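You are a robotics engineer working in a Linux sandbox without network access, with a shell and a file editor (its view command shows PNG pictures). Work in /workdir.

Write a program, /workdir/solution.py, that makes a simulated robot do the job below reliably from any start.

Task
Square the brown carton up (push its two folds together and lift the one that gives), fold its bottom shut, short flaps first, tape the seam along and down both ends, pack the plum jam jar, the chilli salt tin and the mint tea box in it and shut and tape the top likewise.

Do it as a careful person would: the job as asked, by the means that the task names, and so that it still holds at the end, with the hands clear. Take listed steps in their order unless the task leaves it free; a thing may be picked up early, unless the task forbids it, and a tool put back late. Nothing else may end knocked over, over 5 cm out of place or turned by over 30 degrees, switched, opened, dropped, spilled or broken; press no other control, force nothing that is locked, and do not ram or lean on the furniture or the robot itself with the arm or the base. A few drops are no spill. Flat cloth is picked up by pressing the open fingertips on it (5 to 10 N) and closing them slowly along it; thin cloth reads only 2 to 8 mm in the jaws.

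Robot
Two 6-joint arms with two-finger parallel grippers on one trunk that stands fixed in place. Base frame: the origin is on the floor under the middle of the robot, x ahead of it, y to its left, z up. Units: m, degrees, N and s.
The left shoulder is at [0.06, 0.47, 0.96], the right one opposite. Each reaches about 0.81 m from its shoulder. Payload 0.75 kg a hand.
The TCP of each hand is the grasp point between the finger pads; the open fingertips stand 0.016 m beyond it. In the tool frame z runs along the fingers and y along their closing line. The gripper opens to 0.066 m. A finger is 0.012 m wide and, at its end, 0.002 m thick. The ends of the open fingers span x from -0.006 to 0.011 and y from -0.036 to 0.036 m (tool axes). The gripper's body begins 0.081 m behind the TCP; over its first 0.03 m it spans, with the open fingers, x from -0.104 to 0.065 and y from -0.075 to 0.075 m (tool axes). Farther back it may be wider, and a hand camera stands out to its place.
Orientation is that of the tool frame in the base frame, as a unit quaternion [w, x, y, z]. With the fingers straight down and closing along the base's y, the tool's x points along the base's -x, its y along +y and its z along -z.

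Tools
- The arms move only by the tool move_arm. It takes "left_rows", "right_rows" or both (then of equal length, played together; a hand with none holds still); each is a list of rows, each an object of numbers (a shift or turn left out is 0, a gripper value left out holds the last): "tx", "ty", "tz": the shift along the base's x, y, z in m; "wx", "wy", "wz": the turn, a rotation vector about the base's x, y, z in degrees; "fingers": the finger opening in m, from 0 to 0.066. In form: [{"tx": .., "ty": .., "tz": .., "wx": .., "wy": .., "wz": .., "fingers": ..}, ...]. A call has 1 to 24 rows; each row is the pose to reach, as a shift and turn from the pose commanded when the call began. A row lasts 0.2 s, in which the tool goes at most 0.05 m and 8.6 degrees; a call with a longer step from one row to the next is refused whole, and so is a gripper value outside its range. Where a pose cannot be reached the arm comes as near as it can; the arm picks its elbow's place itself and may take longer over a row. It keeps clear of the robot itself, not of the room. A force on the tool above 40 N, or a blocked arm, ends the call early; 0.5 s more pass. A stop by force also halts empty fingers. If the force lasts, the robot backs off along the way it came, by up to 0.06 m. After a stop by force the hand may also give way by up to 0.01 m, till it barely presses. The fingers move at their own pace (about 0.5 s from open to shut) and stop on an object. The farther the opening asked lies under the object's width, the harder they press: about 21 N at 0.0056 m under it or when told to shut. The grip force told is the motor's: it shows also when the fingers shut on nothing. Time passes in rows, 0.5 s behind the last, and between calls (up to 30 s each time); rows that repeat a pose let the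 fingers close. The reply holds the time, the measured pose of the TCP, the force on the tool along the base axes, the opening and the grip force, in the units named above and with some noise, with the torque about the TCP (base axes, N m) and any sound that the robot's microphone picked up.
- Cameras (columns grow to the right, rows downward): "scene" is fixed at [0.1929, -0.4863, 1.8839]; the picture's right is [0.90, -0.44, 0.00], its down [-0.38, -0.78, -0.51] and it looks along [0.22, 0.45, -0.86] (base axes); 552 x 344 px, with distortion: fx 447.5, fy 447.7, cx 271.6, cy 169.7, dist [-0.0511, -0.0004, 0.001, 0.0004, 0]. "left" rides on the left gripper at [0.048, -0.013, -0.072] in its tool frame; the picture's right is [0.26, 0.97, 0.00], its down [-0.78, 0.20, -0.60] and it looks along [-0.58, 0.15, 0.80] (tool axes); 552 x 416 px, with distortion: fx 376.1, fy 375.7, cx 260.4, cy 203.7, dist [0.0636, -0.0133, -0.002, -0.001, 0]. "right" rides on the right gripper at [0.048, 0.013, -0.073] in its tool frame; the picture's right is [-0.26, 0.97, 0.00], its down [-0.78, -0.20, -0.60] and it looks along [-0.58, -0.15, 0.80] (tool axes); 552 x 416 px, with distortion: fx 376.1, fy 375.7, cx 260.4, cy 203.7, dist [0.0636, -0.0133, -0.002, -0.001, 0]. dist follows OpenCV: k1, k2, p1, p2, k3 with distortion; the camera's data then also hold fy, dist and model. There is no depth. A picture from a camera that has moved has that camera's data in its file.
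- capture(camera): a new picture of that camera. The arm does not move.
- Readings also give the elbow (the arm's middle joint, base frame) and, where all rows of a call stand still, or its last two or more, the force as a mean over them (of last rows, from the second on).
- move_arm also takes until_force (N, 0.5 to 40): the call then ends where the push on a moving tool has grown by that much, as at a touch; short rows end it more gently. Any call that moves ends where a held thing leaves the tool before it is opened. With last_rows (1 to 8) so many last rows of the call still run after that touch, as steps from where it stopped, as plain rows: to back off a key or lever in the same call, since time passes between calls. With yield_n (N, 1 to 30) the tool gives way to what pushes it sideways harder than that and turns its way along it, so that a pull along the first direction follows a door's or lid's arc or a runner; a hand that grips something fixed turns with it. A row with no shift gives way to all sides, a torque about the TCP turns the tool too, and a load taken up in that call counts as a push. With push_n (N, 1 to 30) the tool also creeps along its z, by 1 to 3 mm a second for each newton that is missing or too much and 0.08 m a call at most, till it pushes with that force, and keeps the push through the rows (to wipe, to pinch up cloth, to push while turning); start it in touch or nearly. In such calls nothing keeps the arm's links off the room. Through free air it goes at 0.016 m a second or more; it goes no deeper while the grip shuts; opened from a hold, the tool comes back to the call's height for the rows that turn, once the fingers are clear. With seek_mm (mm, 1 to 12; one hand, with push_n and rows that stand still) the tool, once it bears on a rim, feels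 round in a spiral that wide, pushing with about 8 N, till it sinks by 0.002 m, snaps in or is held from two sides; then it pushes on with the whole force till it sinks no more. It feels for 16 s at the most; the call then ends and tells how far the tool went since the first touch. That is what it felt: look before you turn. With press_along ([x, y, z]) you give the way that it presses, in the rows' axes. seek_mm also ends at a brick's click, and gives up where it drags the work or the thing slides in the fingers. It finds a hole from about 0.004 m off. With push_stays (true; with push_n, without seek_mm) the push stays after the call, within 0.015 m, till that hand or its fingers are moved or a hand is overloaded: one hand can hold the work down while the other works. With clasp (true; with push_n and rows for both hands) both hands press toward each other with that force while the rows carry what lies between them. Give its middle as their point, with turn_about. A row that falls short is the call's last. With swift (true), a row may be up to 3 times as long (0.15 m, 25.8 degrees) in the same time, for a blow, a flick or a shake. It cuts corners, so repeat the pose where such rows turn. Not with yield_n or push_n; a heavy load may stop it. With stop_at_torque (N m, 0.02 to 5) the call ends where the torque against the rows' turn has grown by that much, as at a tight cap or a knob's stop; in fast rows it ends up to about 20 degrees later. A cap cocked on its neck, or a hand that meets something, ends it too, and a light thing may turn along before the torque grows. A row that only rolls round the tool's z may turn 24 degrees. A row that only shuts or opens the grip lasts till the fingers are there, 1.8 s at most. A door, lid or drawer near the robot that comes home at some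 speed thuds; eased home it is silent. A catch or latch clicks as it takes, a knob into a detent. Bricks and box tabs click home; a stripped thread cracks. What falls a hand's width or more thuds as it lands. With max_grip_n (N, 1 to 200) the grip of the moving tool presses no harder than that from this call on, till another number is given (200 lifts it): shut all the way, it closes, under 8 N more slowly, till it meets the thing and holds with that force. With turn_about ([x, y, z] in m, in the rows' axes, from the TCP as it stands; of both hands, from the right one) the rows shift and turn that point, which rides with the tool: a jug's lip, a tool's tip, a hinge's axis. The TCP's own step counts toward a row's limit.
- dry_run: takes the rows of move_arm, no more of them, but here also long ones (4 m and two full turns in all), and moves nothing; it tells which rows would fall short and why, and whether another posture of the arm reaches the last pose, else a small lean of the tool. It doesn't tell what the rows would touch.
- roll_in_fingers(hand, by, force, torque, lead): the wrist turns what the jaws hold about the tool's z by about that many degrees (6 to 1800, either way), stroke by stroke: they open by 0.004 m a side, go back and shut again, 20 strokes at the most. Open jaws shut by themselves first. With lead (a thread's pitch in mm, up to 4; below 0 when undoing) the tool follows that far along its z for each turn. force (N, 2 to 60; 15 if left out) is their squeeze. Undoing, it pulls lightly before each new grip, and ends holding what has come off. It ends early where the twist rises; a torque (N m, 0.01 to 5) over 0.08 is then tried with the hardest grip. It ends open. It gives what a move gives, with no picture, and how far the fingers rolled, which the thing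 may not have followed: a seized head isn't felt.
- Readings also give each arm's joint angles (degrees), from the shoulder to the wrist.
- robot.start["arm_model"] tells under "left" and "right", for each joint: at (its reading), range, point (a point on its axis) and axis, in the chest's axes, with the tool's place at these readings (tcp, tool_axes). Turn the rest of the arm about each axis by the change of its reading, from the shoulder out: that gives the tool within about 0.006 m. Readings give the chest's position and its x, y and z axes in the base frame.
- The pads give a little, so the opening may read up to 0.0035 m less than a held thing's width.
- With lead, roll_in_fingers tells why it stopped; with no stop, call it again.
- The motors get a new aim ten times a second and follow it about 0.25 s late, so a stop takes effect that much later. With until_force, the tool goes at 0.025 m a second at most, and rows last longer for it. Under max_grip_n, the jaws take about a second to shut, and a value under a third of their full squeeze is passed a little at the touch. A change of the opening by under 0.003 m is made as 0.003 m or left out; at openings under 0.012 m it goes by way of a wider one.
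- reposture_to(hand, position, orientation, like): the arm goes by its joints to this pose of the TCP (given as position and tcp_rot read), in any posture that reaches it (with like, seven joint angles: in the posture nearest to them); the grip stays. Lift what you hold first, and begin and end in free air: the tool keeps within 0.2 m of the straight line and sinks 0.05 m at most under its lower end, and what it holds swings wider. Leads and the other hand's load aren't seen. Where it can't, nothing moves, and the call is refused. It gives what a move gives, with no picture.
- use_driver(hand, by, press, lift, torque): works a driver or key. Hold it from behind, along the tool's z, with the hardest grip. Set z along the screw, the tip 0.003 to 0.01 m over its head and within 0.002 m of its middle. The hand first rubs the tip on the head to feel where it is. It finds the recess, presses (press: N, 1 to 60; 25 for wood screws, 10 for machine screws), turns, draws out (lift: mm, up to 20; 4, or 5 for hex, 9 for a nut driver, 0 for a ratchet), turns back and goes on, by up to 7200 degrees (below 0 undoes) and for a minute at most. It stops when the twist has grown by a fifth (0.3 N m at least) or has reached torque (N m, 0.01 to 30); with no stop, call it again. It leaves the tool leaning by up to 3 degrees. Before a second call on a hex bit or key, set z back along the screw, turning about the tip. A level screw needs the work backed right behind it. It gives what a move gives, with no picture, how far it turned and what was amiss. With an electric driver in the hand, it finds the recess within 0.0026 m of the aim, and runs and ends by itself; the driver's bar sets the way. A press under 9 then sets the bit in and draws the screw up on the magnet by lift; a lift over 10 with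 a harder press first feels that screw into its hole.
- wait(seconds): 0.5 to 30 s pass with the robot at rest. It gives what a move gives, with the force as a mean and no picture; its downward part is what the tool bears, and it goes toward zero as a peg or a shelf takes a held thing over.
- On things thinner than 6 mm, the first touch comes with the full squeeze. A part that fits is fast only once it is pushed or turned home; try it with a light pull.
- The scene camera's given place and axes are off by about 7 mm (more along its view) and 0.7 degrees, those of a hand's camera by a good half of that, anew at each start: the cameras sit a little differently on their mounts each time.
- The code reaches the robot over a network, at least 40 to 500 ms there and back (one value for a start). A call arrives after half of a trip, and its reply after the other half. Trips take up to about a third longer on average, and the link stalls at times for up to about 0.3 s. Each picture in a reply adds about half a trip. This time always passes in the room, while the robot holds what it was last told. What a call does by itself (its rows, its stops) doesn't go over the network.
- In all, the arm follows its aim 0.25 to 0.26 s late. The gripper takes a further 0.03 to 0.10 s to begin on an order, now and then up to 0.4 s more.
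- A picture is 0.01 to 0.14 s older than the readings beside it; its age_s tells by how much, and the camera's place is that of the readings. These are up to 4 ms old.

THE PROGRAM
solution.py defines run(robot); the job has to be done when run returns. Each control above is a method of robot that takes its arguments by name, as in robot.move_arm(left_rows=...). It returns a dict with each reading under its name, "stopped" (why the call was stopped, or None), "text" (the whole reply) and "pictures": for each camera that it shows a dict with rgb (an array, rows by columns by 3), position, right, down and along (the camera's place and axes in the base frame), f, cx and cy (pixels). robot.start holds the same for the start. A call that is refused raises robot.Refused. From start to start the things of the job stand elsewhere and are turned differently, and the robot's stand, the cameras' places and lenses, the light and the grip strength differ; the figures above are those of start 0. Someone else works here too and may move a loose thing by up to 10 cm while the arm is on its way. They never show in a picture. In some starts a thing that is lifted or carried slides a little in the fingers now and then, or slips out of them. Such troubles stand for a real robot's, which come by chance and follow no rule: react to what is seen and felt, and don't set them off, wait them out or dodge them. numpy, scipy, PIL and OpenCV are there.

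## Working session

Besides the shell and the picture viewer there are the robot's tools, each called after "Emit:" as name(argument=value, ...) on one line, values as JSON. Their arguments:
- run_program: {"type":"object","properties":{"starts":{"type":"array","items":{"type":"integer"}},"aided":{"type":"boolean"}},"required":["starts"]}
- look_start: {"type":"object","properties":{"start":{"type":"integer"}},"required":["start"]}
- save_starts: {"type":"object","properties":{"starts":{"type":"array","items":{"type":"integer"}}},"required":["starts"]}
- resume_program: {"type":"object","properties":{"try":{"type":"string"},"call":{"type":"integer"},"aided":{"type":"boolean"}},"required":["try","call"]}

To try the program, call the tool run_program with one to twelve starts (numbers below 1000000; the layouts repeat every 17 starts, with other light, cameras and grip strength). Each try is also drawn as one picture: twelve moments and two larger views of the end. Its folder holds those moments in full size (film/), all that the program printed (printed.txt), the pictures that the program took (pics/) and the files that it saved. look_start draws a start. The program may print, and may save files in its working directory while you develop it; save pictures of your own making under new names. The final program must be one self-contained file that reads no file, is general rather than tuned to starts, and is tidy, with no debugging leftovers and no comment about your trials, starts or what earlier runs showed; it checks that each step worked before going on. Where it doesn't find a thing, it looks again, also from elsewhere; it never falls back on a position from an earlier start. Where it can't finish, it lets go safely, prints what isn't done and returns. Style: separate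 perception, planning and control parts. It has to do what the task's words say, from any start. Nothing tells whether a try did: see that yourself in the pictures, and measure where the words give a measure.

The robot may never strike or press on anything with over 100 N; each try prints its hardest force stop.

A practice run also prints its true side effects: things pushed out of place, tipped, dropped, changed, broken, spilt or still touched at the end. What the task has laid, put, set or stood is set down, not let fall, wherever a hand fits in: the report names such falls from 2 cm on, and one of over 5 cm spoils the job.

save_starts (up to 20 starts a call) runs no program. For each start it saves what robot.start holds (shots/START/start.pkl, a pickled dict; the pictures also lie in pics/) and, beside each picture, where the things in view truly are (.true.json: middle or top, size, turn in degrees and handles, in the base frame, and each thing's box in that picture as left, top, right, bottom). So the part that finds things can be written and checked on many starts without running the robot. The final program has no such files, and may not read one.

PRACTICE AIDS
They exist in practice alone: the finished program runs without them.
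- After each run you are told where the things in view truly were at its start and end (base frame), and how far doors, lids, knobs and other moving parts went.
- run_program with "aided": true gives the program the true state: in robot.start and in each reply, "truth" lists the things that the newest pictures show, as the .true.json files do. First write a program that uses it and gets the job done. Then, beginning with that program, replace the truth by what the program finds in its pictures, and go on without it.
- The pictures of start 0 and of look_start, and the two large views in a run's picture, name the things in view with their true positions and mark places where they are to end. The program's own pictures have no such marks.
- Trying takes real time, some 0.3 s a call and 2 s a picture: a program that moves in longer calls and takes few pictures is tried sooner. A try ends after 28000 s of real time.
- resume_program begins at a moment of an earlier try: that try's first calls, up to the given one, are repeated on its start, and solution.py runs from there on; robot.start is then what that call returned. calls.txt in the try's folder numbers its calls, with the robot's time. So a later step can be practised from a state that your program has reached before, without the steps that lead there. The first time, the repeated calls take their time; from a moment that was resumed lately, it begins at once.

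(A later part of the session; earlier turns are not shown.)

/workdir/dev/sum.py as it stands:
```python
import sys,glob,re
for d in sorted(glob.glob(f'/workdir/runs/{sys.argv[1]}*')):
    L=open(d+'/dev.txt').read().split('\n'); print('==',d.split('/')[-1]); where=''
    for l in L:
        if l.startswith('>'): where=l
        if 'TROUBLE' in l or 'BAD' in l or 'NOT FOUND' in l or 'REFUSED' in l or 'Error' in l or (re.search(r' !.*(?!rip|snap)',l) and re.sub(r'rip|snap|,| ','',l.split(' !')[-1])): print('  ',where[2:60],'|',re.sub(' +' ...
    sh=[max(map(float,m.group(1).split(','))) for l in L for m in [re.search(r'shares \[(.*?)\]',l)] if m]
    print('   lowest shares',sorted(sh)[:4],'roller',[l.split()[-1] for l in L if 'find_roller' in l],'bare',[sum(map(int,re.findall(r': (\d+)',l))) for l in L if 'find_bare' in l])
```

```bash
cd /workdir && python dev/sum.py 078; ls; ls tries 2>/dev/null | tail -20; wc -l src/*.py
```

```text
== 078_start15
   lowest shares [0.62, 0.67, 0.7, 0.7] roller ['0.92', '0.94', '0.90', '0.95'] bare [0, 0]
== 078_start3
   350 t=546 pack/centre_carton pic 115 |  = mint tea box pics 115.. shares [0.0, 0.05, 0.69] cpu 0.9 found [431 -258 810] -6.4 true [435 -260 810] 0.0 BAD
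   lowest shares [0.58, 0.62, 0.63, 0.65] roller ['0.93', '0.92', '0.78', '0.87'] bare [0, 0]
== 078_start4
   460 t=704 close_top/close/put_gun pic 130 | TROUBLE put_gun no free way for the left arm
   484 t=738 close_top/close/press_bar pic 138 |  = carton pics 138.. shares [0.41, 0.41] NOT FOUND
   484 t=738 close_top/close/press_bar pic 138 | TROUBLE press_bar the carton is not to be seen
   500 t=758 close_top/close/press_bar pic 146 |  = carton pics 146.. shares [0.41, 0.4] NOT FOUND
   500 t=758 close_top/close/press_bar pic 146 | TROUBLE press_bar the carton is not to be seen
   515 t=776 close_top/close/press_bar pic 154 |  = carton pics 154.. shares [0.44, 0.44] NOT FOUND
   515 t=776 close_top/close/press_bar pic 154 | TROUBLE press_bar the carton is not to be seen
   lowest shares [0.41, 0.41, 0.44, 0.55] roller ['0.81', '0.90', '0.70', '0.87'] bare [0]
== 078_start5
   83 t=160 stand_up pic 33 |  92 stand_up follow n3 L lack[0 0 0] F[-2 2 2] w50 R lack[0 0 0] F[-1 -7 2] w50 | [480 178 819] -3.0 lyi -2 [0 2 0 0] !left hand out of reach, approached as far as the arm can: row 3 (row 3: joint 6 a
   83 t=160 stand_up pic 33 | TROUBLE stand_up a move was cut short: out of reach
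   98 t=185 stand_up pic 39 | TROUBLE stand_up no free way for the left and the right arm
   104 t=189 stand_up pic 42 | TROUBLE stand_up no free way for the left and the right arm
   110 t=193 stand_up pic 45 | TROUBLE stand_up no free way for the left and the right arm
   lowest shares [0.69, 0.77, 0.77, 0.79] roller [] bare []
== 078_start6
   349 t=680 pack/centre_carton pic 113 |  = mint tea box pics 113.. shares [0.84] cpu 0.1 found [282 -212 810] -9.9 true [300 -219 810] -9.0 BAD
   lowest shares [0.57, 0.64, 0.64, 0.66] roller ['0.93', '0.95', '0.91', '0.90'] bare [0, 0]
== 078_start8
   58 t=114 square_up/lay_out/put_gun pic 23 |  60 put_gun travel n21 L lack[0 0 0] F[2 -1 1] w0 !stopped in row 18 (left hand): the held thing left the tool; the commanded pose is now the measured one
   58 t=114 square_up/lay_out/put_gun pic 23 | TROUBLE put_gun a move was cut short: stopped in row 18 (left hand): the held thing left the tool; the commanded pose is now the measured one
   65 t=129 square_up/lay_out/take_gun pic 24 |  = tape gun pics 24.. shares [0.0, 0.23, 0.0, 0.22] NOT FOUND
   65 t=129 square_up/lay_out/take_gun pic 24 | TROUBLE take_gun the tape gun is not to be seen
   79 t=156 square_up/lay_out/take_gun pic 29 |  = tape gun pics 29.. shares [0.0, 0.2, 0.01, 0.2] NOT FOUND
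   79 t=156 square_up/lay_out/take_gun pic 29 | TROUBLE take_gun the tape gun is not to be seen
   93 t=183 square_up/lay_out/take_gun pic 34 |  = tape gun pics 34.. shares [0.0, 0.19, 0.0, 0.22] NOT FOUND
   93 t=183 square_up/lay_out/take_gun pic 34 | TROUBLE take_gun the tape gun is not to be seen
   lowest shares [0.2, 0.22, 0.23, 0.87] roller [] bare []
dev
pics
runs
shots
solution.py
src
start0
tmp
   174 src/a_geometry.py
   162 src/b_models.py
   313 src/c_perception.py
   217 src/c_perception2.py
   157 src/d_planning.py
   287 src/d_planning2.py
   180 src/e_control.py
   702 src/f_job.py
  2192 total
```

```bash
cd /workdir && cat src/f_job.py
```

```text
# ======================================================================================
# The job
# ======================================================================================

SURE = 0.5                              # share of its edges that confirms a thing
NEARBY, ANYWHERE = 0.02, 0.12           # how far from its last place a thing is looked for


def require(condition, otherwise):
    if not condition:
        raise Trouble(otherwise)


class Bench:
    """Keeps track of the things on the table, and brings the hands to them."""

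    def __init__(self, robot):
        self.arms = Arms(robot)
        self.eyes = Eyes(robot, self.arms)
        self.cartons = []               # what the carton may be like, the likeliest first
        self.gun, self.hold = None, None
        self.things = {}                # those that still stand outside

    @property
    def carton(self):
        return self.cartons[0]

    def expect(self, carton):
        self.cartons = [carton, self.carton]

    def obstacles(self, but=None):
        if self.gun is None:
            return [CLUTTER, LEAFLET]
        things = [self.carton, *self.things.values()] + ([] if self.hold else [self.gun])
        return [LEAFLET] + [box for thing in things if thing is not but for box in thing.boxes()]

    def travel(self, targets, but=None):
        self.arms.travel(targets, self.obstacles(but))

    def step_aside(self, *hands):
        self.travel({hand: ASIDE for hand in hands})

    def locate(self, name, find, guesses, hands, spare):
        """Looks near the guesses, then widely round them, then again with spare hands from above."""
        for attempt in range(2):
            views = self.eyes.views(hands)
            found, share = best_fit(find(views, guess, NEARBY) for guess in guesses)
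            if share < SURE + 0.1:
                found, share = best_fit([(found, share)] + [find(views, guess, ANYWHERE) for guess in guesses])
            if share > SURE:
                return found
            if attempt or not spare:
                raise Trouble(f"the {name} is not to be seen")
            self.step_aside(*spare)
            hands = spare[:1]
            self.travel({hands[0]: overlooking(hands[0], guesses[0].centre)})

    def see_carton(self, hands=(LEFT, RIGHT), spare=()):
        carton = self.locate("carton", find_carton, self.cartons, hands, spare)
        self.cartons = [carton if carton.attitude == "flat" else replace(carton, play=np.minimum(carton.play, 8))]

    def see_gun(self, hands=(LEFT,), spare=(LEFT,)):
        def find(views, gun, radius):
            return find_gun(views, gun, *((radius, 14) if radius == NEARBY else (0.3, 180)))

        self.gun = self.locate("tape gun", find, [self.gun], hands, spare)

    def see_thing(self, item, hands=(RIGHT,)):
        self.things[item] = self.locate(item.name, find_standing, [self.things[item]], hands, (RIGHT,))

    def approach(self, hover, look):
        """Goes to the poses that hover() gives and looks from there, till the thing is where they expect it."""
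        for _ in range(4):
            self.travel(hover())
            look()
            if all(np.linalg.norm(reachable(hand, pose).p - self.arms.goal(hand).p) < 0.015
                   for hand, pose in hover().items()):
                return
        raise Trouble("a thing does not stay where it is")

    def approach_carton(self, hover):
        attitude = self.carton.attitude

        def look():
            self.see_carton()
            require(self.carton.attitude == attitude, "the carton does not lie as it did")

        self.approach(lambda: hover(self.carton), look)

    def survey(self):
        """Finds all things, and learns the errors of the arms and cameras from views of the flat carton."""
        self.gun = None
        self.travel(both(lambda hand: PARKED))
        for hand in SIDE:
            self.arms.reposture(hand, PARKED)
        flat, share = find_flat([self.eyes.view(SCENE)])
        if share < SURE:
            self.travel({LEFT: overlooking(LEFT, vec(0.4, 0.05, TABLE))})
            flat, share = find_flat(self.eyes.views([LEFT]))
        require(share > SURE, "the flat carton is not to be seen")
        views = []
        for hand in SIDE:
            for q in calibration_postures(hand, flat):
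                self.travel({hand: q})
                views.append(self.eyes.view(hand))
            self.travel({hand: PARKED})
        scene = self.eyes.view(SCENE)
        again, share = fit_pose([scene], flat_shape, flat)
        require(share > SURE and np.linalg.norm(again.centre - flat.centre) < 0.003, "the carton has been moved")
        self.eyes.errors, flat = calibrate(scene, views, again)
        for hand in SIDE:
            self.arms.set_errors(hand, self.eyes.errors[hand][6:12], self.eyes.errors[hand][12:] / 1000)
        self.cartons = [flat]
        self.things = {item: self.locate(item.name, lambda views, thing, _: find_standing(views, thing, 0.33),
                                         [Standing(vec(0.45, -0.27, TRAY + item.height), 0, item)], (), (RIGHT,))
                       for item in ITEMS}
        self.gun = self.locate("tape gun", lambda views, gun, _: find_gun(views, gun, 0.28, 60),
                               [Gun(vec(0.58, 0.32, GUN_HEIGHT), 0)], (), (LEFT,))


class Job(Bench):
    """The steps of the job. Each looks first at what is left to do, so that it can be tried again."""

    def __init__(self, robot):
        super().__init__(robot)
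        self.gun_home, self.slots, self.carried = None, None, None
        self.bare = None                # how many spots in each part of the tape's path lack tape

    # ---- The tape gun ----

    def take_gun(self):
        """Lifts the gun in a light grip, in which it swings down till its handle rests against the hand."""
        arms = self.arms
        self.approach(lambda: {LEFT: gun_hover(gun_grasp(self.gun))}, self.see_gun)
        self.gun_home = self.gun_home or self.gun
        grasp = gun_grasp(self.gun)
        arms.move(LEFT, shifted(grasp, 0.045 * Z))
        arms.settle(LEFT)
        arms.move(LEFT, grasp, speed=0.012)
        arms.settle(LEFT)
        arms.grip([LEFT], 0.0, max_grip_n=13)
        require(0.016 < arms.width(LEFT) < 0.028, "the fingers have missed the tape gun's handle")
        self.set_hold(HANGING)
        arms.shift({LEFT: 0.165 * Z}, speed=0.01)
        arms.grip([LEFT], 0.0, max_grip_n=200)
        require(arms.width(LEFT) > 0.016, "the tape gun has left the hand")

    def set_hold(self, hold):
        self.hold = hold
        self.arms.carry(LEFT, gun_load(hold))

    def put_gun(self, place):
        """Lays the gun down nose first; it swings back in the fingers as the handle sinks."""
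        arms, skew = self.arms, wrap(heading(gun_grasp(place).R[:, 0]) - place.yaw)
        middle = place.point(-0.14, 0.05, 0)
        place = Gun(middle + rz(skew) @ (place.centre - middle), place.yaw + skew)
        end = gun_grasp(place)._replace(opening=0.0)
        self.travel({LEFT: shifted(end, place.axes @ vec(0.02, 0, 0.16))})
        arms.move(LEFT, shifted(end, place.axes @ vec(0.02, 0, 0.11)))
        arms.settle(LEFT)
        arms.move(LEFT, shifted(end, place.axes @ vec(0.008, 0, 0.05)), speed=0.008)
        arms.carry(LEFT, NO_LOAD._replace(weight=2.0))
        arms.move(LEFT, end, speed=0.006)
        arms.carry(LEFT, NO_LOAD)
        arms.move(LEFT, end)
        arms.grip([LEFT], 0.05)
        self.gun, self.hold = place, None
        arms.shift({LEFT: 0.05 * Z}, speed=0.012)
        arms.move(LEFT, gun_hover(gun_grasp(place)))
        self.see_gun()

    # ---- Squaring the carton up and standing it bottom up ----

    def lay_out(self):
        """Drags the flat carton to where there is room to square it."""
        arms = self.arms
        for _ in range(5):
            place, crowded = squaring_place(self.carton, self.gun, self.things.values())
            if crowded and np.linalg.norm(self.gun.centre - GUN_REST.centre) > 0.03:
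                self.take_gun()
                self.put_gun(GUN_REST)
                continue
            if (np.abs(self.carton.centre - place.centre) < (0.009, 0.015, 1)).all() and abs(wrap(self.carton.yaw)) < 4.5:
                return
            self.approach_carton(lambda flat: raised(dragging(drag_stroke(flat, place))[0], 0.05))
            stroke = drag_stroke(self.carton, place)
            steps, press = dragging(stroke), both(lambda hand: -4 * Z)
            arms.follow([raised(steps[0], 0.008)])
            arms.follow(steps[:1], speed=0.005, push=press)
            self.expect(stroke[-1])
            arms.follow(steps[1:], speed=0.01, push=press)
            arms.shift(both(lambda hand: 0.005 * Z))
            arms.shift(both(lambda hand: 0.05 * Z))
            self.see_carton(spare=(LEFT, RIGHT))
        raise Trouble("the flat carton does not follow the fingers")

    def feel_table(self, flat):
        """Sets both hands' fingertips on the table beside the flat carton, which tells their true height."""
        arms = self.arms
        step = {LEFT: pinning(flat, 0.018, 0.001), RIGHT: shifted(hooking(flat, 2), flat.axes @ vec(0, -0.016, -0.001))}
        arms.follow([raised(step, 0.014)])
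        arms.settle(LEFT, RIGHT)
        arms.follow([step], speed=0.005, push=both(lambda hand: -5.5 * Z))
        for hand in SIDE:
            arms.arm[hand].base = arms.arm[hand].base + arms.lack(hand)[2] * Z
        arms.follow([{LEFT: pinning(flat, 0.012, 0.0075), RIGHT: step[RIGHT]}], speed=0.005)
        arms.settle(LEFT)

    def pin(self, flat):
        """Slides the left fingertips against the upper layer's edge and presses the lower layer down."""
        arms = self.arms
        for height in (0.0075, 0.009, 0.006):
            arms.move(LEFT, pinning(flat, 0.012, height), speed=0.005)
            arms.settle(LEFT)
            arms.move(LEFT, pinning(flat, -0.003, height), speed=0.004)
            arms.move(LEFT, pinning(flat, -0.003, 0.0045), push=-8.3 * Z)
            if abs(arms.lack(LEFT)[2]) < 0.002:
                return
            arms.move(LEFT, pinning(flat, -0.003, 0.014))
        raise Trouble("the left fingertips find no hold on the flat carton's lower layer")

    def square_up(self):
        arms = self.arms
        self.see_carton((), (LEFT, RIGHT))
        if self.carton.attitude == "flat":
            self.lay_out()
            self.approach_carton(lambda flat: raised({LEFT: pinning(flat, 0.018, 0), RIGHT: hooking(flat, 2)}, 0.06))
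            flat = self.carton
            require(abs(flat.centre[0] - SQUARING_X) < 0.025 and abs(flat.yaw) < 10, "the flat carton has been moved")
            self.feel_table(flat)
            self.pin(flat)
            arms.move(RIGHT, hooking(flat, 2), speed=0.004, push=hook_push(flat, 0))
            flat = replace(flat, centre=flat.centre - arms.lack(RIGHT)[1] * Y)
            self.expect(opened(flat, 90))
            for start, end in zip((2, 8, 15, 30, 60), (8, 15, 30, 60, 90)):
                arms.move(RIGHT, *(hooking(flat, angle) for angle in np.linspace(start, end, 4)),
                          speed=0.007, push=hook_push(flat, end))
            arms.move(RIGHT, *(hooking(flat, angle) for angle in np.linspace(90, 135, 8)), speed=0.01, push=vec(0, 1, -3))
            arms.wait(13)
            arms.shift({LEFT: 0.005 * Z})
            arms.move(LEFT, pinning(flat, 0.016, 0.012), pinning(flat, 0.03, 0.08), speed=0.012)
            arms.move(RIGHT, *(hooking(flat, angle) for angle in np.linspace(135, 78, 8)), speed=0.012)
            arms.shift({RIGHT: vec(0, -0.02, 0.04)})
            self.see_carton(spare=(LEFT, RIGHT))
        require(self.carton.attitude == "lying" and abs(self.carton.shear) < 12, "the carton has not opened square")

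    def stand_up(self):
        arms = self.arms
        self.see_carton(spare=(LEFT, RIGHT))
        if self.carton.attitude == "lying":
            self.approach_carton(lambda carton: pinching(carton, 0, 0.05, 0.04))
            arms.follow([pinching(self.carton, 0, 0.05)], speed=0.015)
            arms.grip(SIDE, 0.0, max_grip_n=200)
            steps, stood = standing_up(self.carton)
            self.expect(stood)
            arms.follow(steps, speed=0.025)
            arms.follow([pinching(stood, 90, 0.0)], speed=0.008)
            arms.grip(SIDE, 0.04)
            arms.follow([pinching_from_above(stood, 0.04), raised(pinching_from_above(stood, 0.04), 0.04)])
            self.see_carton(spare=(LEFT, RIGHT))
        require(self.carton.attitude == "bottom up", "the carton does not stand")
        self.bring_to_work()

    def bring_to_work(self):
        """Carries the standing carton by its upright flaps to the work place."""
        arms = self.arms
        self.approach_carton(lambda carton: raised(pinching_from_above(carton, 0.04), 0.04))
        arms.follow([pinching_from_above(self.carton, 0.04)], speed=0.015)
        arms.grip(SIDE, 0.0, max_grip_n=200)
        steps = spinning(self.carton)
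        self.expect(moved_to(self.carton, WORK, 1, self.carton.centre[2]))
        arms.follow(steps, speed=0.02)
        arms.grip(SIDE, 0.04)
        arms.shift(both(lambda hand: 0.04 * Z))
        self.see_carton(spare=(LEFT, RIGHT))
        require(self.carton.attitude == "bottom up", "the carton has fallen over")

    def centre_carton(self):
        """Takes a standing carton that has strayed back to its work place, between the fingertips."""
        arms = self.arms
        require(self.carton.attitude in PLACES, "the carton does not stand")
        if not strayed(self.carton):
            return
        self.approach_carton(lambda carton: raised(holding_ends(carton, 0.045), 0.03))
        carton, place = self.carton, PLACES[self.carton.attitude]
        arms.follow([holding_ends(carton, 0.012)], speed=0.02)
        arms.settle(LEFT, RIGHT)
        self.expect(moved_to(carton, place, 1, carton.centre[2]))
        for share, lift in ((0, 0), (0, 0.008), (0.25, 0.008), (0.5, 0.008), (0.75, 0.008), (1, 0.008), (1, 0)):
            moved = moved_to(carton, place, share, carton.centre[2] + lift)
            arms.follow([holding_ends(moved, 0)], speed=0.008, turn=4,
                        push=both(lambda hand: moved.axes @ Y * -7 * SIDE[hand]))
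        arms.follow([holding_ends(self.carton, 0.012)], speed=0.005)
        arms.follow([raised(holding_ends(self.carton, 0.06), 0.06)])
        self.see_carton(spare=(LEFT, RIGHT))
        require(not strayed(self.carton), "the carton is not at its work place")

    # ---- Folding ----

    def fold_short_bottom(self):
        """Folds the short flaps so far in that they spring back to about level."""
        arms = self.arms
        self.approach_carton(lambda carton: raised(overfolding(carton, 0, 0.025), 0.04))
        carton = self.carton
        arms.follow([overfolding(carton, 0, 0.014)])
        self.cartons = [replace(carton, upper=(88, 88, 0, 0), play=(40, 40, 8, 8))]
        arms.follow([overfolding(carton, angle) for angle in np.linspace(0, 170, 12)], speed=0.02)
< truncated lines 310-400 >
...    self.arms.move(LEFT, *(rolling(self.hold, self.carton, *station, across) for station in stations),
                       push=self.carton.axes @ vec(0, ahead, -down), speed=speed, turn=turn)
        require(self.arms.width(LEFT) > 0.016, "the tape gun has left the hand")

    def roller(self, hand=None):
        """Where the roller is over the top: across the seam, along it and above it."""
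        hand = hand or self.arms.pose(LEFT)
        return (hand.p + hand.R @ self.hold.roller - self.carton.on_top(0, 0)) @ self.carton.axes

    def correct_roller(self, error):
        """Takes the roller to be farther across, along and up by that much than was thought."""
        shift = self.arms.goal(LEFT).R.T @ self.carton.axes @ error
        self.set_hold(self.hold._replace(roller=self.hold.roller + shift))

    def see_roller(self):
        """Finds the seam, and the roller as it presses on the top, with the right camera. Tells whether it did."""
        view, (across, along, _) = self.eyes.view(RIGHT, [RIGHT]), self.roller()
        roller, share = find_roller(view, self.carton.on_top(across, along, ROLLER), self.arms.pose(LEFT).R @ self.hold.axes)
        seen, sure = find_seam(view, self.carton)
        if min(share - 0.15, sure) < SURE:
            return False
        self.correct_roller(((roller - seen.centre) @ seen.axes[:, 0] - self.roller(self.arms.goal(LEFT))[0]) * X)
        return True

    def aim_roller(self):
        """Sets the roller down lightly beside the seam, to feel and see how the gun hangs."""
        self.travel({LEFT: rolling(self.hold, self.carton, -0.075, 0.05, 0, -0.057)})
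        self.roll([(-0.07, 0.024, 0)], across=-0.057, speed=0.012)
        self.roll([(-0.067, ROLLER, 0)], 0, 5.5, -0.057)
        for along, across in ((-0.063, -0.057), (-0.058, -0.066), (-0.054, -0.05)):
            self.correct_roller((self.roller()[2] - ROLLER) * -Z)
            self.roll([(along, ROLLER, 0)], 0, 5.5, across)
            if self.see_roller():
                return
        raise Trouble("the roller is not to be seen by the seam")

    def lay(self, part, start, stations, ahead, down):
        """Rolls through stations; if no tape is heard to unwind, again, harder and a little to each side."""
        self.arms.heard = ""
        for harder, across in ((1, 0), (1.2, 0.007), (1.2, -0.007)):
            if start or across:
                self.roll([start or stations[0]], 0, 0 if start else 3, across, 0.012)
            self.roll(stations[:1], ahead * harder, down * harder, across)
            self.roll(stations[1:], ahead * harder, down * harder, across)
            if "rip" in self.arms.heard or not self.bare[part]:
                self.correct_roller(-across * X)
                return True
        return False

    def tape_near_end(self):
        """Sticks the tape's end to the near wall and takes the roller round the edge."""
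        self.roll([(-0.07, 0.03, 0)], across=self.roller()[0], speed=0.012)
        self.roll([(-0.145, 0.03, 0), (-0.14, -0.04, 0)], speed=0.025)
        self.correct_roller(0.005 * X)          # a push on this wall turns the gun aside in the fingers
        self.lay("near end", (-0.134, -0.05, 0), [(-WALL, -0.05, 0), (-WALL, -0.008, 0)], 8.5, -0.5)
        self.roll([(-WALL, 0.0, 0)], 3, -1)
        self.roll([(-0.122, 0.025, 0)])
        stuck = self.lay("near half", (-0.097, 0.025, 0), [(-0.097, ROLLER, 0), (-0.068, ROLLER, 0)], 0, 9)
        require(stuck or self.carton.taped, "the tape does not stick to the top")
        self.correct_roller((self.roller()[2] - ROLLER) * -Z)
        self.cartons = [replace(self.carton, taped=True)]

    def tape_seam(self):
        """The right fingers make way for the roller, and come back behind it."""
        arms = self.arms
        arms.shift({RIGHT: 0.008 * Z})
        arms.move(RIGHT, barring(self.carton, -0.014, 0.025, 0.03), barring(self.carton, -0.025, 0.018, 0.065), speed=0.02)
        self.see_roller()
        arms.move(RIGHT, barring(self.carton, -0.04, 0.045, 0.07))
        self.lay("near half", None, [(-0.068, ROLLER, 0), (0, ROLLER, 10)], 0, 9)
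        self.lay("far half", None, [(0, ROLLER, 10), (0.075, ROLLER, 22), (0.09, ROLLER, 28)], 0, 9)
        arms.move(RIGHT, barring(self.carton, -0.025, 0.02, -0.018), speed=0.025)
        arms.move(RIGHT, barring(self.carton, -0.025, 0, -0.018), speed=0.008, push=-17 * Z)

    def tape_far_end(self):
        """Rolls round the far edge and down the wall, then tips the blade onto the tape."""
        self.roll([(0.102, ROLLER, 35)], 0, 10)
        self.roll([(0.112, ROLLER, 42)], 0, 5)
        self.roll([(0.122, 0.006, 50), (0.126, -0.007, 58)], 0, 1.3)
        self.roll([(WALL, -0.008, 60)], -8.5, 0)
        pried = float(np.clip(WALL - self.roller()[1], 0, 0.016))       # the wall turns the gun in the fingers

        def height(wanted, lean):
            return wanted + 1.7 * pried * sind(lean)

        self.lay("far end", None, [(WALL, min(height(-0.024, 60), -0.008), 60), (WALL, height(-0.057, 60), 60)], -8.5, 0)
        self.arms.heard = ""
        for lean in (48, 41, 35, 29, 23):
            self.roll([(WALL - pried, height(-0.054, lean), lean)], -4.2, 0.5, turn=3)
            if "snap" in self.arms.heard:
                break
        self.roll([(0.15, -0.04, 35)], speed=0.008)
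        self.roll([(0.165, 0.04, 30)], speed=0.015)

    def see_shut(self, spare=()):
        """Looks at the carton, whose long flaps may have sprung open if they were shut."""
        if min(self.carton.upper) > 80:
            self.cartons = [self.carton, replace(self.carton, upper=(90, 90, 38, 38), play=(0, 0, 40, 40), taped=False)]
        self.see_carton(spare=spare)

    def check_tape(self):
        self.travel(both(lambda hand: inspecting(hand, self.carton)))
        self.see_shut()
        require(self.carton.taped, "the tape does not hold the flaps shut")
        self.bare = find_bare(self.eyes.views(SIDE), self.carton)
        lacking = [part for part, spots in self.bare.items() if spots]
        require(not lacking, "tape is lacking at the " + " and the ".join(lacking))

    def close(self, shut, gun_place):
        """Shuts the upper flaps, unless tape holds them already, and tapes them."""
        self.see_shut(spare=(LEFT, RIGHT))
        self.centre_carton()
        if self.carton.taped:
            self.approach_carton(lambda carton: {RIGHT: barring(carton, height=0.04)})
            self.press_bar(self.carton)
        else:
            self.bare = {"near end": 3, "near half": 5, "far half": 5, "far end": 3}
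            shut()
        self.take_gun()
        self.aim_roller()
        self.tape_near_end()
        self.tape_seam()
        self.tape_far_end()
        self.arms.shift({RIGHT: 0.008 * Z})
        self.arms.shift({RIGHT: 0.06 * Z})
        self.put_gun(gun_place or self.gun_home)
        self.check_tape()

    def close_bottom(self):
        self.close(self.shut_bottom, GUN_REST)

    def close_top(self):
        self.close(self.shut_top, None)

    # ---- Turning over and packing ----

    def turn_over(self):
        arms = self.arms
        self.see_carton(spare=(LEFT, RIGHT))
        if self.carton.attitude == "bottom up":
            self.centre_carton()
            self.step_aside(RIGHT)
            middle, yaw, _, slope = turning_over(self.carton)[0]
            hover = clasping(middle + 0.13 * Z, yaw, 0, slope, 0.04)
            arms.reposture(RIGHT, arms.posture(RIGHT, hover[RIGHT], flipped=True))
            self.travel({LEFT: hover[LEFT]})
            self.see_carton()
            stages = turning_over(self.carton)
            arms.follow([clasping(*stages[0], 0.016)])
            arms.settle(LEFT, RIGHT)
            self.expect(replace(PACKING, shear=-self.carton.shear, play=(8, 8, 8, 8)))
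            for stage in stages:
                arms.follow([clasping(*stage, 0.001)], speed=0.008, turn=5,
                            push=both(lambda hand: -7 * SIDE[hand] * rz(stage[1]) @ Y))
            middle, yaw, turned, slope = stages[-1]
            arms.follow([clasping(middle, yaw, turned, slope, 0.012)], speed=0.005)
            arms.follow([clasping(middle + 0.065 * Z, yaw, turned, -25, 0.025),
                         clasping(middle + 0.17 * Z, yaw, turned, -30, 0.05)])
            arms.reposture(RIGHT, ASIDE)
            self.see_carton(spare=(LEFT, RIGHT))
        require(self.carton.attitude == "upright", "the carton has not turned over")

    def spread_flaps(self):
        """Bends the top flaps outwards, to make room for the hand."""
        arms = self.arms
        self.centre_carton()
        for walls in (SHORT_FLAP, LONG_FLAP):
            self.approach_carton(lambda carton: raised(spreading(carton, walls, 17), 0.06))
            carton = self.carton
            arms.follow([spreading(carton, walls, 17)])
            bent_out = np.isin(range(4), list(walls.values()))
            self.cartons = [replace(carton, upper=tuple(np.where(bent_out, -24, carton.upper)), play=tuple(4 + 20 * bent_out))]
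            arms.follow([spreading(carton, walls, angle) for angle in np.linspace(0, -65, 5)], speed=0.01)
            arms.follow([spreading(carton, walls, angle) for angle in np.linspace(-40, 0, 4)], speed=0.015)
            arms.shift(both(lambda hand: 0.06 * Z))
        self.step_aside(LEFT, RIGHT)
        self.see_carton((), (LEFT, RIGHT))
        require(max(self.carton.upper) < -8, "the top flaps do not stay spread")

    def pick(self, item):
        arms = self.arms

        def grasp():
            thing = self.things[item]
            return thing_grasp(thing, self.slots[item].tilt, self.obstacles(but=thing))

        self.approach(lambda: {RIGHT: drawn_back(grasp().pose, 0.118 - item.height)}, lambda: self.see_thing(item))
        taken = grasp()
        arms.move(RIGHT, shifted(taken.pose, 0.035 * Z))
        arms.settle(RIGHT)
        arms.move(RIGHT, taken.pose, speed=0.012)
        arms.grip([RIGHT], 0.0, max_grip_n=item.grip)
        require(0.044 < arms.width(RIGHT) < 0.056, f"the fingers have missed the {item.name}")
        self.carried = taken
        arms.carry(RIGHT, thing_load(self.things.pop(item), taken.pose))
        arms.shift({RIGHT: 0.08 * Z}, speed=0.015)

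    def set_down(self, place):
        """Stands the carried thing at a place below the hand."""
        arms, pose = self.arms, setting(self.carried, place)
        arms.move(RIGHT, shifted(pose, 0.075 * Z), speed=0.025)
        arms.settle(RIGHT)
        arms.move(RIGHT, shifted(pose, 0.012 * Z), speed=0.012)
        arms.carry(RIGHT, NO_LOAD)
        arms.move(RIGHT, shifted(pose, -0.001 * Z), speed=0.005)
        arms.grip([RIGHT], OPEN)
        self.things[place.item], self.carried = place, None
        arms.move(RIGHT, shifted(arms.goal(RIGHT), 0.03 * Z), drawn_back(arms.goal(RIGHT), 0.058), speed=0.015)

    def pack(self, item):
        def slot():
            return in_slot(self.carton, item, self.slots[item])

        def packed():
            return np.linalg.norm((self.things[item].centre - slot().centre)[:2]) < 0.014

        self.slots = self.slots or share_slots(self.things.values())
        self.see_carton((), (RIGHT,))
        self.centre_carton()
        self.see_thing(item, ())
        if not packed():
            self.pick(item)
            self.approach(lambda: {RIGHT: shifted(setting(self.carried, slot()), 0.17 * Z)},
                          lambda: self.see_carton((RIGHT,)))
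            self.set_down(slot())
            self.see_thing(item)
            require(packed(), f"the {item.name} does not stand in its place in the carton")
            self.arms.shift({RIGHT: 0.11 * Z})
        del self.things[item]

    def finish(self):
        self.travel(both(lambda hand: PARKED))

    def steps(self):
        return [("finding the things", self.survey),
                ("squaring the carton up", self.square_up),
                ("standing it bottom up", self.stand_up),
                ("shutting and taping its bottom", self.close_bottom),
                ("turning it over", self.turn_over),
                ("spreading its top flaps", self.spread_flaps),
                *((f"packing the {item.name}", lambda item=item: self.pack(item)) for item in ITEMS),
                ("shutting and taping its top", self.close_top),
                ("taking the hands away", self.finish)]

    def note_losses(self):
        """Takes what has left a hand to lie beneath it."""
        arms = self.arms
        if self.carried and arms.width(RIGHT) < 0.04:
            thing, self.carried = self.carried.thing, None
            self.things[thing.item] = replace(thing, centre=vec(*arms.pose(RIGHT).p[:2], thing.centre[2]))
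            arms.carry(RIGHT, NO_LOAD)
        if self.hold and arms.width(LEFT) < 0.014:
            below, self.hold = vec(*arms.pose(LEFT).p[:2], GUN_HEIGHT), None
            self.gun = replace(self.gun, centre=below + self.gun.axes @ vec(0.2, -0.033, 0))
            arms.carry(LEFT, NO_LOAD)

    def let_go(self):
        """Takes the hands off the carton and clear of it, and sets down what they hold."""
        arms = self.arms
        self.note_losses()
        laden = [hand for hand, load in ((LEFT, self.hold), (RIGHT, self.carried)) if load]
        gripping = [hand for hand in SIDE if hand not in laden and 0.001 < arms.width(hand) < 0.06]
        if gripping:
            arms.follow([{hand: arms.goal(hand)._replace(opening=min(OPEN, arms.width(hand) + 0.03)) for hand in gripping}])
        arms.shift(both(lambda hand: 0.01 * Z))
        for hand in SIDE:
            if arms.pose(hand).p[2] < 1.0:
                arms.shift({hand: (1.0 - arms.pose(hand).p[2]) * Z}, speed=0.02)
        for hand in SIDE:
            if hand not in laden:
                arms.reposture(hand, ASIDE)
        if self.hold:
            self.put_gun(GUN_REST)
        if self.carried:
            self.travel({RIGHT: shifted(self.carried.pose._replace(opening=0.0), 0.1 * Z)})
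            self.set_down(self.carried.thing)
        for hand in laden:
            arms.reposture(hand, ASIDE)

    def succeeds(self, name, action):
        try:
            action()
        except (Trouble, self.arms.robot.Refused) as trouble:
            print(f"Trouble in {name}: {trouble}.")
            return False
        return True

    def attempt(self, name, step):
        """Tries a step, letting go after each failure. Tells whether it was done."""
        for _ in range(4):
            if self.succeeds(name, step):
                return True
            if not any(self.succeeds("letting go", self.let_go) for _ in range(3)):
                break
        return False


def run(robot):
    job = Job(robot)
    steps = job.steps()
    while steps and job.attempt(*steps[0]):
        steps.pop(0)
    print("Not done: " + "; ".join(name for name, _ in steps) + "." if steps else "The job is done.")
```

```bash
cd /workdir && sed -n 308,402p src/f_job.py; cat src/e_control.py
```

```text
        self.cartons = [replace(carton, upper=(88, 88, 0, 0), play=(40, 40, 8, 8))]
        arms.follow([overfolding(carton, angle) for angle in np.linspace(0, 170, 12)], speed=0.02)
        arms.wait(6)
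        arms.follow([overfolding(carton, angle) for angle in np.linspace(170, 70, 6)], speed=0.02)
        arms.follow([raised(overfolding(carton, 50), 0.07)])
        self.see_carton(spare=(LEFT, RIGHT))
        require(min(self.carton.upper[:2]) > 65, "the short flaps do not stay down")

    def shut_bottom(self):
        """The right hand props the empty carton, low on the outer flap, while the left one folds the inner."""
        arms = self.arms
        if max(self.carton.upper[2:]) < 25 and min(self.carton.upper[:2]) < 65:
            self.fold_short_bottom()

        def hover(carton):
            return {LEFT: before_long(carton, LEFT), RIGHT: propping(carton, 0, 0.024)}

        self.approach_carton(lambda carton: raised(hover(carton), 0.04))
        carton = self.carton
        arms.follow([hover(carton)])
        arms.settle(LEFT, RIGHT)
        self.cartons = [replace(carton, upper=(90, 90, 45, 45), play=(0, 0, 48, 48))]
        for inner, outer, prop in ((15, 3, 2.7), (30, 7, 3.4), (45, 11, 4.2), (60, 12, 4), (75, 10, 2)):
            inner = max(inner, rest_angle(carton, LEFT))
            arms.follow([{LEFT: folding_long(carton, LEFT, inner), RIGHT: propping(carton, outer)}], speed=0.01,
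                        push={LEFT: flap_push(carton, LEFT, inner), RIGHT: carton.axes @ X * -prop})
        arms.follow([{LEFT: folding_long(carton, LEFT, 90, 0.055), RIGHT: propping(carton, 4, 0.012)}], speed=0.008,
                    push={LEFT: -13 * Z})
        self.fold_outer(carton)

    def shut_top(self):
        """The right hand holds the short flaps down till the inner long flap covers them."""
        arms = self.arms
        straddle = max(self.carton.upper[2:]) < 25
        if straddle:
            self.tuck_short_top()
        carton = self.carton
        self.travel({LEFT: shifted(before_long(carton, LEFT), 0.03 * Z)})
        arms.move(LEFT, before_long(carton, LEFT))
        arms.settle(LEFT)
        arms.move(LEFT, *(folding_long(carton, LEFT, angle, np.interp(angle, [30, 60], [0.06, 0.04]))
                          for angle in np.linspace(rest_angle(carton, LEFT), 72, 9)), speed=0.012, push=-2 * Z)
        self.cartons = [replace(carton, upper=(90, 90, 50, carton.upper[OUTER]), play=(0, 0, 48, 48))]
        if straddle:
            arms.shift({RIGHT: carton.axes @ vec(0.012, -0.004, 0.04)}, speed=0.012)
            arms.move(RIGHT, shifted(arms.goal(RIGHT), carton.axes @ vec(0.04, -0.04, 0.075))._replace(opening=0.0))
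        arms.move(LEFT, *(folding_long(carton, LEFT, angle, 0.052) for angle in (80, 90)), speed=0.012, push=-10 * Z)
        self.travel({RIGHT: shifted(before_long(carton, RIGHT), 0.05 * Z)})
        self.fold_outer(carton)

    def tuck_short_top(self):
        arms = self.arms

        def hover(carton):
            return tucking(carton, min(*carton.upper[:2], 40), 0.02)

        self.approach_carton(lambda carton: raised(hover(carton), 0.045))
        carton = self.carton
        arms.follow([hover(carton)])
        arms.settle(LEFT, RIGHT)
        self.cartons = [replace(carton, upper=(60, 60, *carton.upper[2:]), play=(48, 48, 8, 8))]
        arms.follow([tucking(carton, angle) for angle in np.linspace(min(*carton.upper[:2], 40), 104, 10)],
                    speed=0.012, push=both(lambda hand: -2 * Z))
        arms.follow([{LEFT: tucking(carton, 104, radius=0.04, along=-0.005)[LEFT], RIGHT: straddling(carton, 0.004)}],
                    speed=0.008, push={LEFT: -6 * Z, RIGHT: -3 * Z})
        arms.move(RIGHT, straddling(carton, 0.014), speed=0.005, push=-9 * Z)
        arms.shift({LEFT: carton.axes @ vec(0, 0.03, 0.03)})
        arms.shift({LEFT: carton.axes @ vec(0, 0.04, 0.07)})

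    def fold_outer(self, carton):
        """The left fingers pin the carton while the right ones fold the outer flap and take over both long flaps."""
        arms = self.arms
        arms.move(RIGHT, before_long(carton, RIGHT))
        for angle in np.linspace(rest_angle(carton, RIGHT), 68, 5)[1:]:
            arms.move(RIGHT, folding_long(carton, RIGHT, angle), speed=0.012, push=flap_push(carton, RIGHT, angle))
            require(np.linalg.norm(arms.lack(RIGHT)) < 0.024, "the outer flap does not give")
        arms.move(RIGHT, barring(carton, height=0.018), speed=0.008, push=carton.axes @ vec(-4, 0, -7))
        arms.move(RIGHT, barring(carton), speed=0.008, push=-13 * Z)
        arms.shift({LEFT: 0.012 * Z})
        arms.shift({LEFT: carton.axes @ vec(-0.06, 0.03, 0.08)})
        self.press_bar(carton)

    def press_bar(self, carton):
        self.arms.move(RIGHT, barring(carton), speed=0.008, push=-17 * Z)
        require(abs(self.arms.lack(RIGHT)[2]) < 0.012, "the long flaps do not go down")
        self.cartons = [replace(carton, upper=SHUT, play=(0, 0, 0, 0))]
        self.see_carton((LEFT,))

    # ---- Taping ----

    def roll(self, stations, ahead=0.0, down=0.0, across=0.0, speed=0.006, turn=4):
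        """Takes the roller through (along, height, lean) stations, pushing ahead and down with so many newtons."""
        self.arms.move(LEFT, *(rolling(self.hold, self.carton, *station, across) for station in stations),
                       push=self.carton.axes @ vec(0, ahead, -down), speed=speed, turn=turn)
        require(self.arms.width(LEFT) > 0.016, "the tape gun has left the hand")


# ======================================================================================
# Control
# ======================================================================================

FRICTION = vec(0.2, 0.7, 0.4, 0.2, 0.14, 0.33)      # degrees by which each joint trails its aim
STIFFNESS = vec(100, 250, 250, 58, 120, 28)        # N m for a radian


def sag(hand, q):
    """How far the arm's own weight turns each joint, with the opposite sign."""
    _, R, joints, axes = chain(hand, q)
    upper, fore, tool = rz(-SIDE[hand] * q[0]) @ ry(q[1]), unit(joints[3] - joints[2]), R[:, 2]
    levers = np.array([0 * Z, 1.13 * upper[:, 2] + 0.12 * upper[:, 0] + 0.52 * fore + 0.2 * tool,
                       0.53 * fore + 0.1 * tool, 0.64 * tool - 0.06 * R[:, 0], 0.33 * tool - 0.04 * R[:, 0], 0 * Z])
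    return (axes * np.cross(levers, Z)).sum(1)


@dataclass
class Arm:
    """What an arm was last told, and what is known of its errors and its load."""
    hand: str
    goal: np.ndarray                    # true joint angles aimed at
    opening: float
    offsets: np.ndarray                 # true less read joint angles
    way: np.ndarray                     # the way each joint last moved, from -1 to 1
    bias: np.ndarray                    # correction learnt in this posture
    base: np.ndarray                    # true less modelled place of the whole arm
    push: np.ndarray                    # force that it is meant to exert
    load: Load = NO_LOAD
    sent: Pose = None                   # pose last commanded

    def command(self):
        """Pose to command so that the soft arm comes to rest at its goal and exerts its push."""
        q, R, weight = self.goal, forward(self.hand, self.goal).R, self.load.weight * Z
        moment = np.cross(R @ self.load.centre, weight) + np.cross(R @ self.load.contact, self.push)
        give = np.degrees(jacobian(self.hand, q).T @ np.r_[weight + self.push, moment] / STIFFNESS)
        return forward(self.hand, q - self.offsets + sag(self.hand, q) + FRICTION * self.way + self.bias + give)


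class Arms:
    """Moves both arms by true poses."""

    def __init__(self, robot):
        self.robot, self.reply, self.heard = robot, robot.start, ""
        self.arm = {hand: Arm(hand, self.read(hand), OPEN, *np.zeros((3, 6)), *np.zeros((2, 3))) for hand in SIDE}
        for arm in self.arm.values():
            arm.sent = arm.command()

    def read(self, hand):
        return np.delete(self.reply[hand + "_joint angles"], 2)

    def joints(self, hand):
        return self.read(hand) + self.arm[hand].offsets

    def width(self, hand):
        return self.reply[hand + "_gripper_width"]

    def force(self, hand):
        return vec(*self.reply[hand + "_contact_force"])

    def pose(self, hand):
        return shifted(forward(hand, self.joints(hand), self.width(hand)), self.arm[hand].base)

    def goal(self, hand):
        return shifted(forward(hand, self.arm[hand].goal, self.arm[hand].opening), self.arm[hand].base)

    def lack(self, hand):
        """From where a hand is to where it is meant to be."""
        return self.goal(hand).p - self.pose(hand).p

    def parts(self, hand):
        arm = self.arm[hand]
        return [part + arm.base for part in arm_parts(hand, self.joints(hand), self.width(hand), arm.load.parts)]

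    def set_errors(self, hand, offsets, base):
        arm = self.arm[hand]
        arm.goal, arm.offsets, arm.base = arm.goal + offsets - arm.offsets, offsets, base

    def carry(self, hand, load):
        self.arm[hand].load = load

    def note(self, reply):
        self.reply = reply
        self.heard += "".join(line for line in reply["text"].split("\n") if line.startswith("heard"))

    def wait(self, seconds):
        self.note(self.robot.wait(seconds=seconds))

    def play(self, rows, push=None, **options):
        """Sends rows of (joint angles, opening), split where a row would be too long. A push builds up gently."""
        orders = []
        state = {hand: replace(self.arm[hand]) for hand in rows[0]}
        changes = {hand: (push or {}).get(hand, 0 * Z) - arm.push for hand, arm in state.items()}
        ramp = 1 + int(max(map(np.linalg.norm, changes.values())) / 3)
        for number, row in enumerate(rows + rows[-1:] * (ramp - len(rows))):
            before, state = state, {hand: replace(arm) for hand, arm in state.items()}
            for hand, arm in state.items():
                q, arm.opening = row[hand]
                arm.way, arm.goal = np.clip(arm.way + (q - arm.goal) / 0.15, -1, 1), q
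                arm.push = arm.push + changes[hand] / ramp * (number < ramp)
                arm.sent = arm.command()
            count = 1 + int(max(max(np.linalg.norm(arm.sent.p - before[hand].sent.p) / 0.048,
                                    np.linalg.norm(to_rotvec(arm.sent.R @ before[hand].sent.R.T)) / 8.3)
                                for hand, arm in state.items()))
            orders += [{hand: replace(arm, sent=between(before[hand].sent, arm.sent, index / count))
                        for hand, arm in state.items()} for index in range(1, count + 1)]
        for first in range(0, len(orders), 21):
            self.send(orders[first:first + 21], options)

    def send(self, orders, options):
        keys = ("tx", "ty", "tz", "wx", "wy", "wz", "fingers")
        rows = {}
        for hand in orders[0]:
            origin = self.arm[hand].sent
            rows[hand + "_rows"] = [
                dict(zip(keys, map(float, (*arm.sent.p - origin.p, *to_rotvec(arm.sent.R @ origin.R.T), arm.opening))))
                for arm in (order[hand] for order in orders)]
        self.note(self.robot.move_arm(**rows, **options))
        self.arm.update(orders[-1])
        if self.reply["stopped"] or "out of reach" in self.reply["text"]:
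            for hand in orders[0]:
                arm = self.arm[hand]
                arm.goal, arm.push = self.joints(hand), 0 * Z
                arm.sent = arm.command()
            raise Trouble(f"a move was cut short: {self.reply['stopped'] or 'out of reach'}")

    def follow(self, steps, speed=0.035, turn=7, push=None, **options):
        """Takes the hands through steps of poses, at so many metres and degrees a row."""
        start = {hand: self.arm[hand].goal for hand in steps[0]}
        steps = [{hand: shifted(pose, -self.arm[hand].base) for hand, pose in step.items()} for step in steps]
        self.play(sample_motion(start, steps, speed, turn), push, **options)

    def move(self, hand, *poses, push=None, **options):
        self.follow([{hand: pose} for pose in poses], push=None if push is None else {hand: push}, **options)

    def shift(self, shifts, **options):
        self.follow([{hand: shifted(self.goal(hand), shift) for hand, shift in shifts.items()}], **options)

    def grip(self, hands, opening, **options):
        self.play([{hand: (self.arm[hand].goal, opening) for hand in hands}], **options)

    def settle(self, *hands):
        """Works off what the joints lack of their aim. For free air only."""
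        for _ in range(3):
            late = [hand for hand in hands if np.linalg.norm(self.lack(hand)) > 0.0015]
            if not late:
                return
            for hand in late:
                arm = self.arm[hand]
                lack = arm.goal - self.joints(hand)
                lack[np.abs(lack) < 0.06] = 0
                arm.way = np.where(lack, np.sign(lack), arm.way)
                arm.bias = np.clip(arm.bias + 0.8 * lack, -0.8, 0.8)
            self.play([{hand: (self.arm[hand].goal, self.arm[hand].opening) for hand in late}])

    def reposture(self, hand, q):
        """Goes to joint angles by an absolute command, after which the commanded pose is known again."""
        arm = replace(self.arm[hand], goal=q, way=np.sign(q - self.arm[hand].goal), bias=np.zeros(6), push=0 * Z)
        sent = arm.command()
        x, y, z, w = map(float, Rotation.from_matrix(sent.R).as_quat())
        self.note(self.robot.reposture_to(hand=hand, position=sent.p.tolist(), orientation=[w, x, y, z],
                                          like=np.insert(q, 2, 0).tolist()))
        self.arm[hand] = replace(arm, sent=sent)
        if self.reply["stopped"]:
            raise Trouble(f"a move was cut short: {self.reply['stopped']}")

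    def posture(self, hand, pose, flipped=False):
        return postures(hand, reachable(hand, shifted(pose, -self.arm[hand].base)))[flipped]

    def travel(self, targets, boxes):
        """Takes each hand round the boxes to a pose or to joint angles."""
        ends = {hand: self.posture(hand, end) if isinstance(end, Pose) else end for hand, end in targets.items()}
        bodies = {hand: Body(arm.goal, getattr(targets.get(hand), "opening", arm.opening), arm.load)
                  for hand, arm in self.arm.items()}
        for rows in plan_travel(bodies, ends, ROOM + boxes):
            for hand in rows[0]:
                self.arm[hand].bias = np.zeros(6)
            self.play(rows)
```

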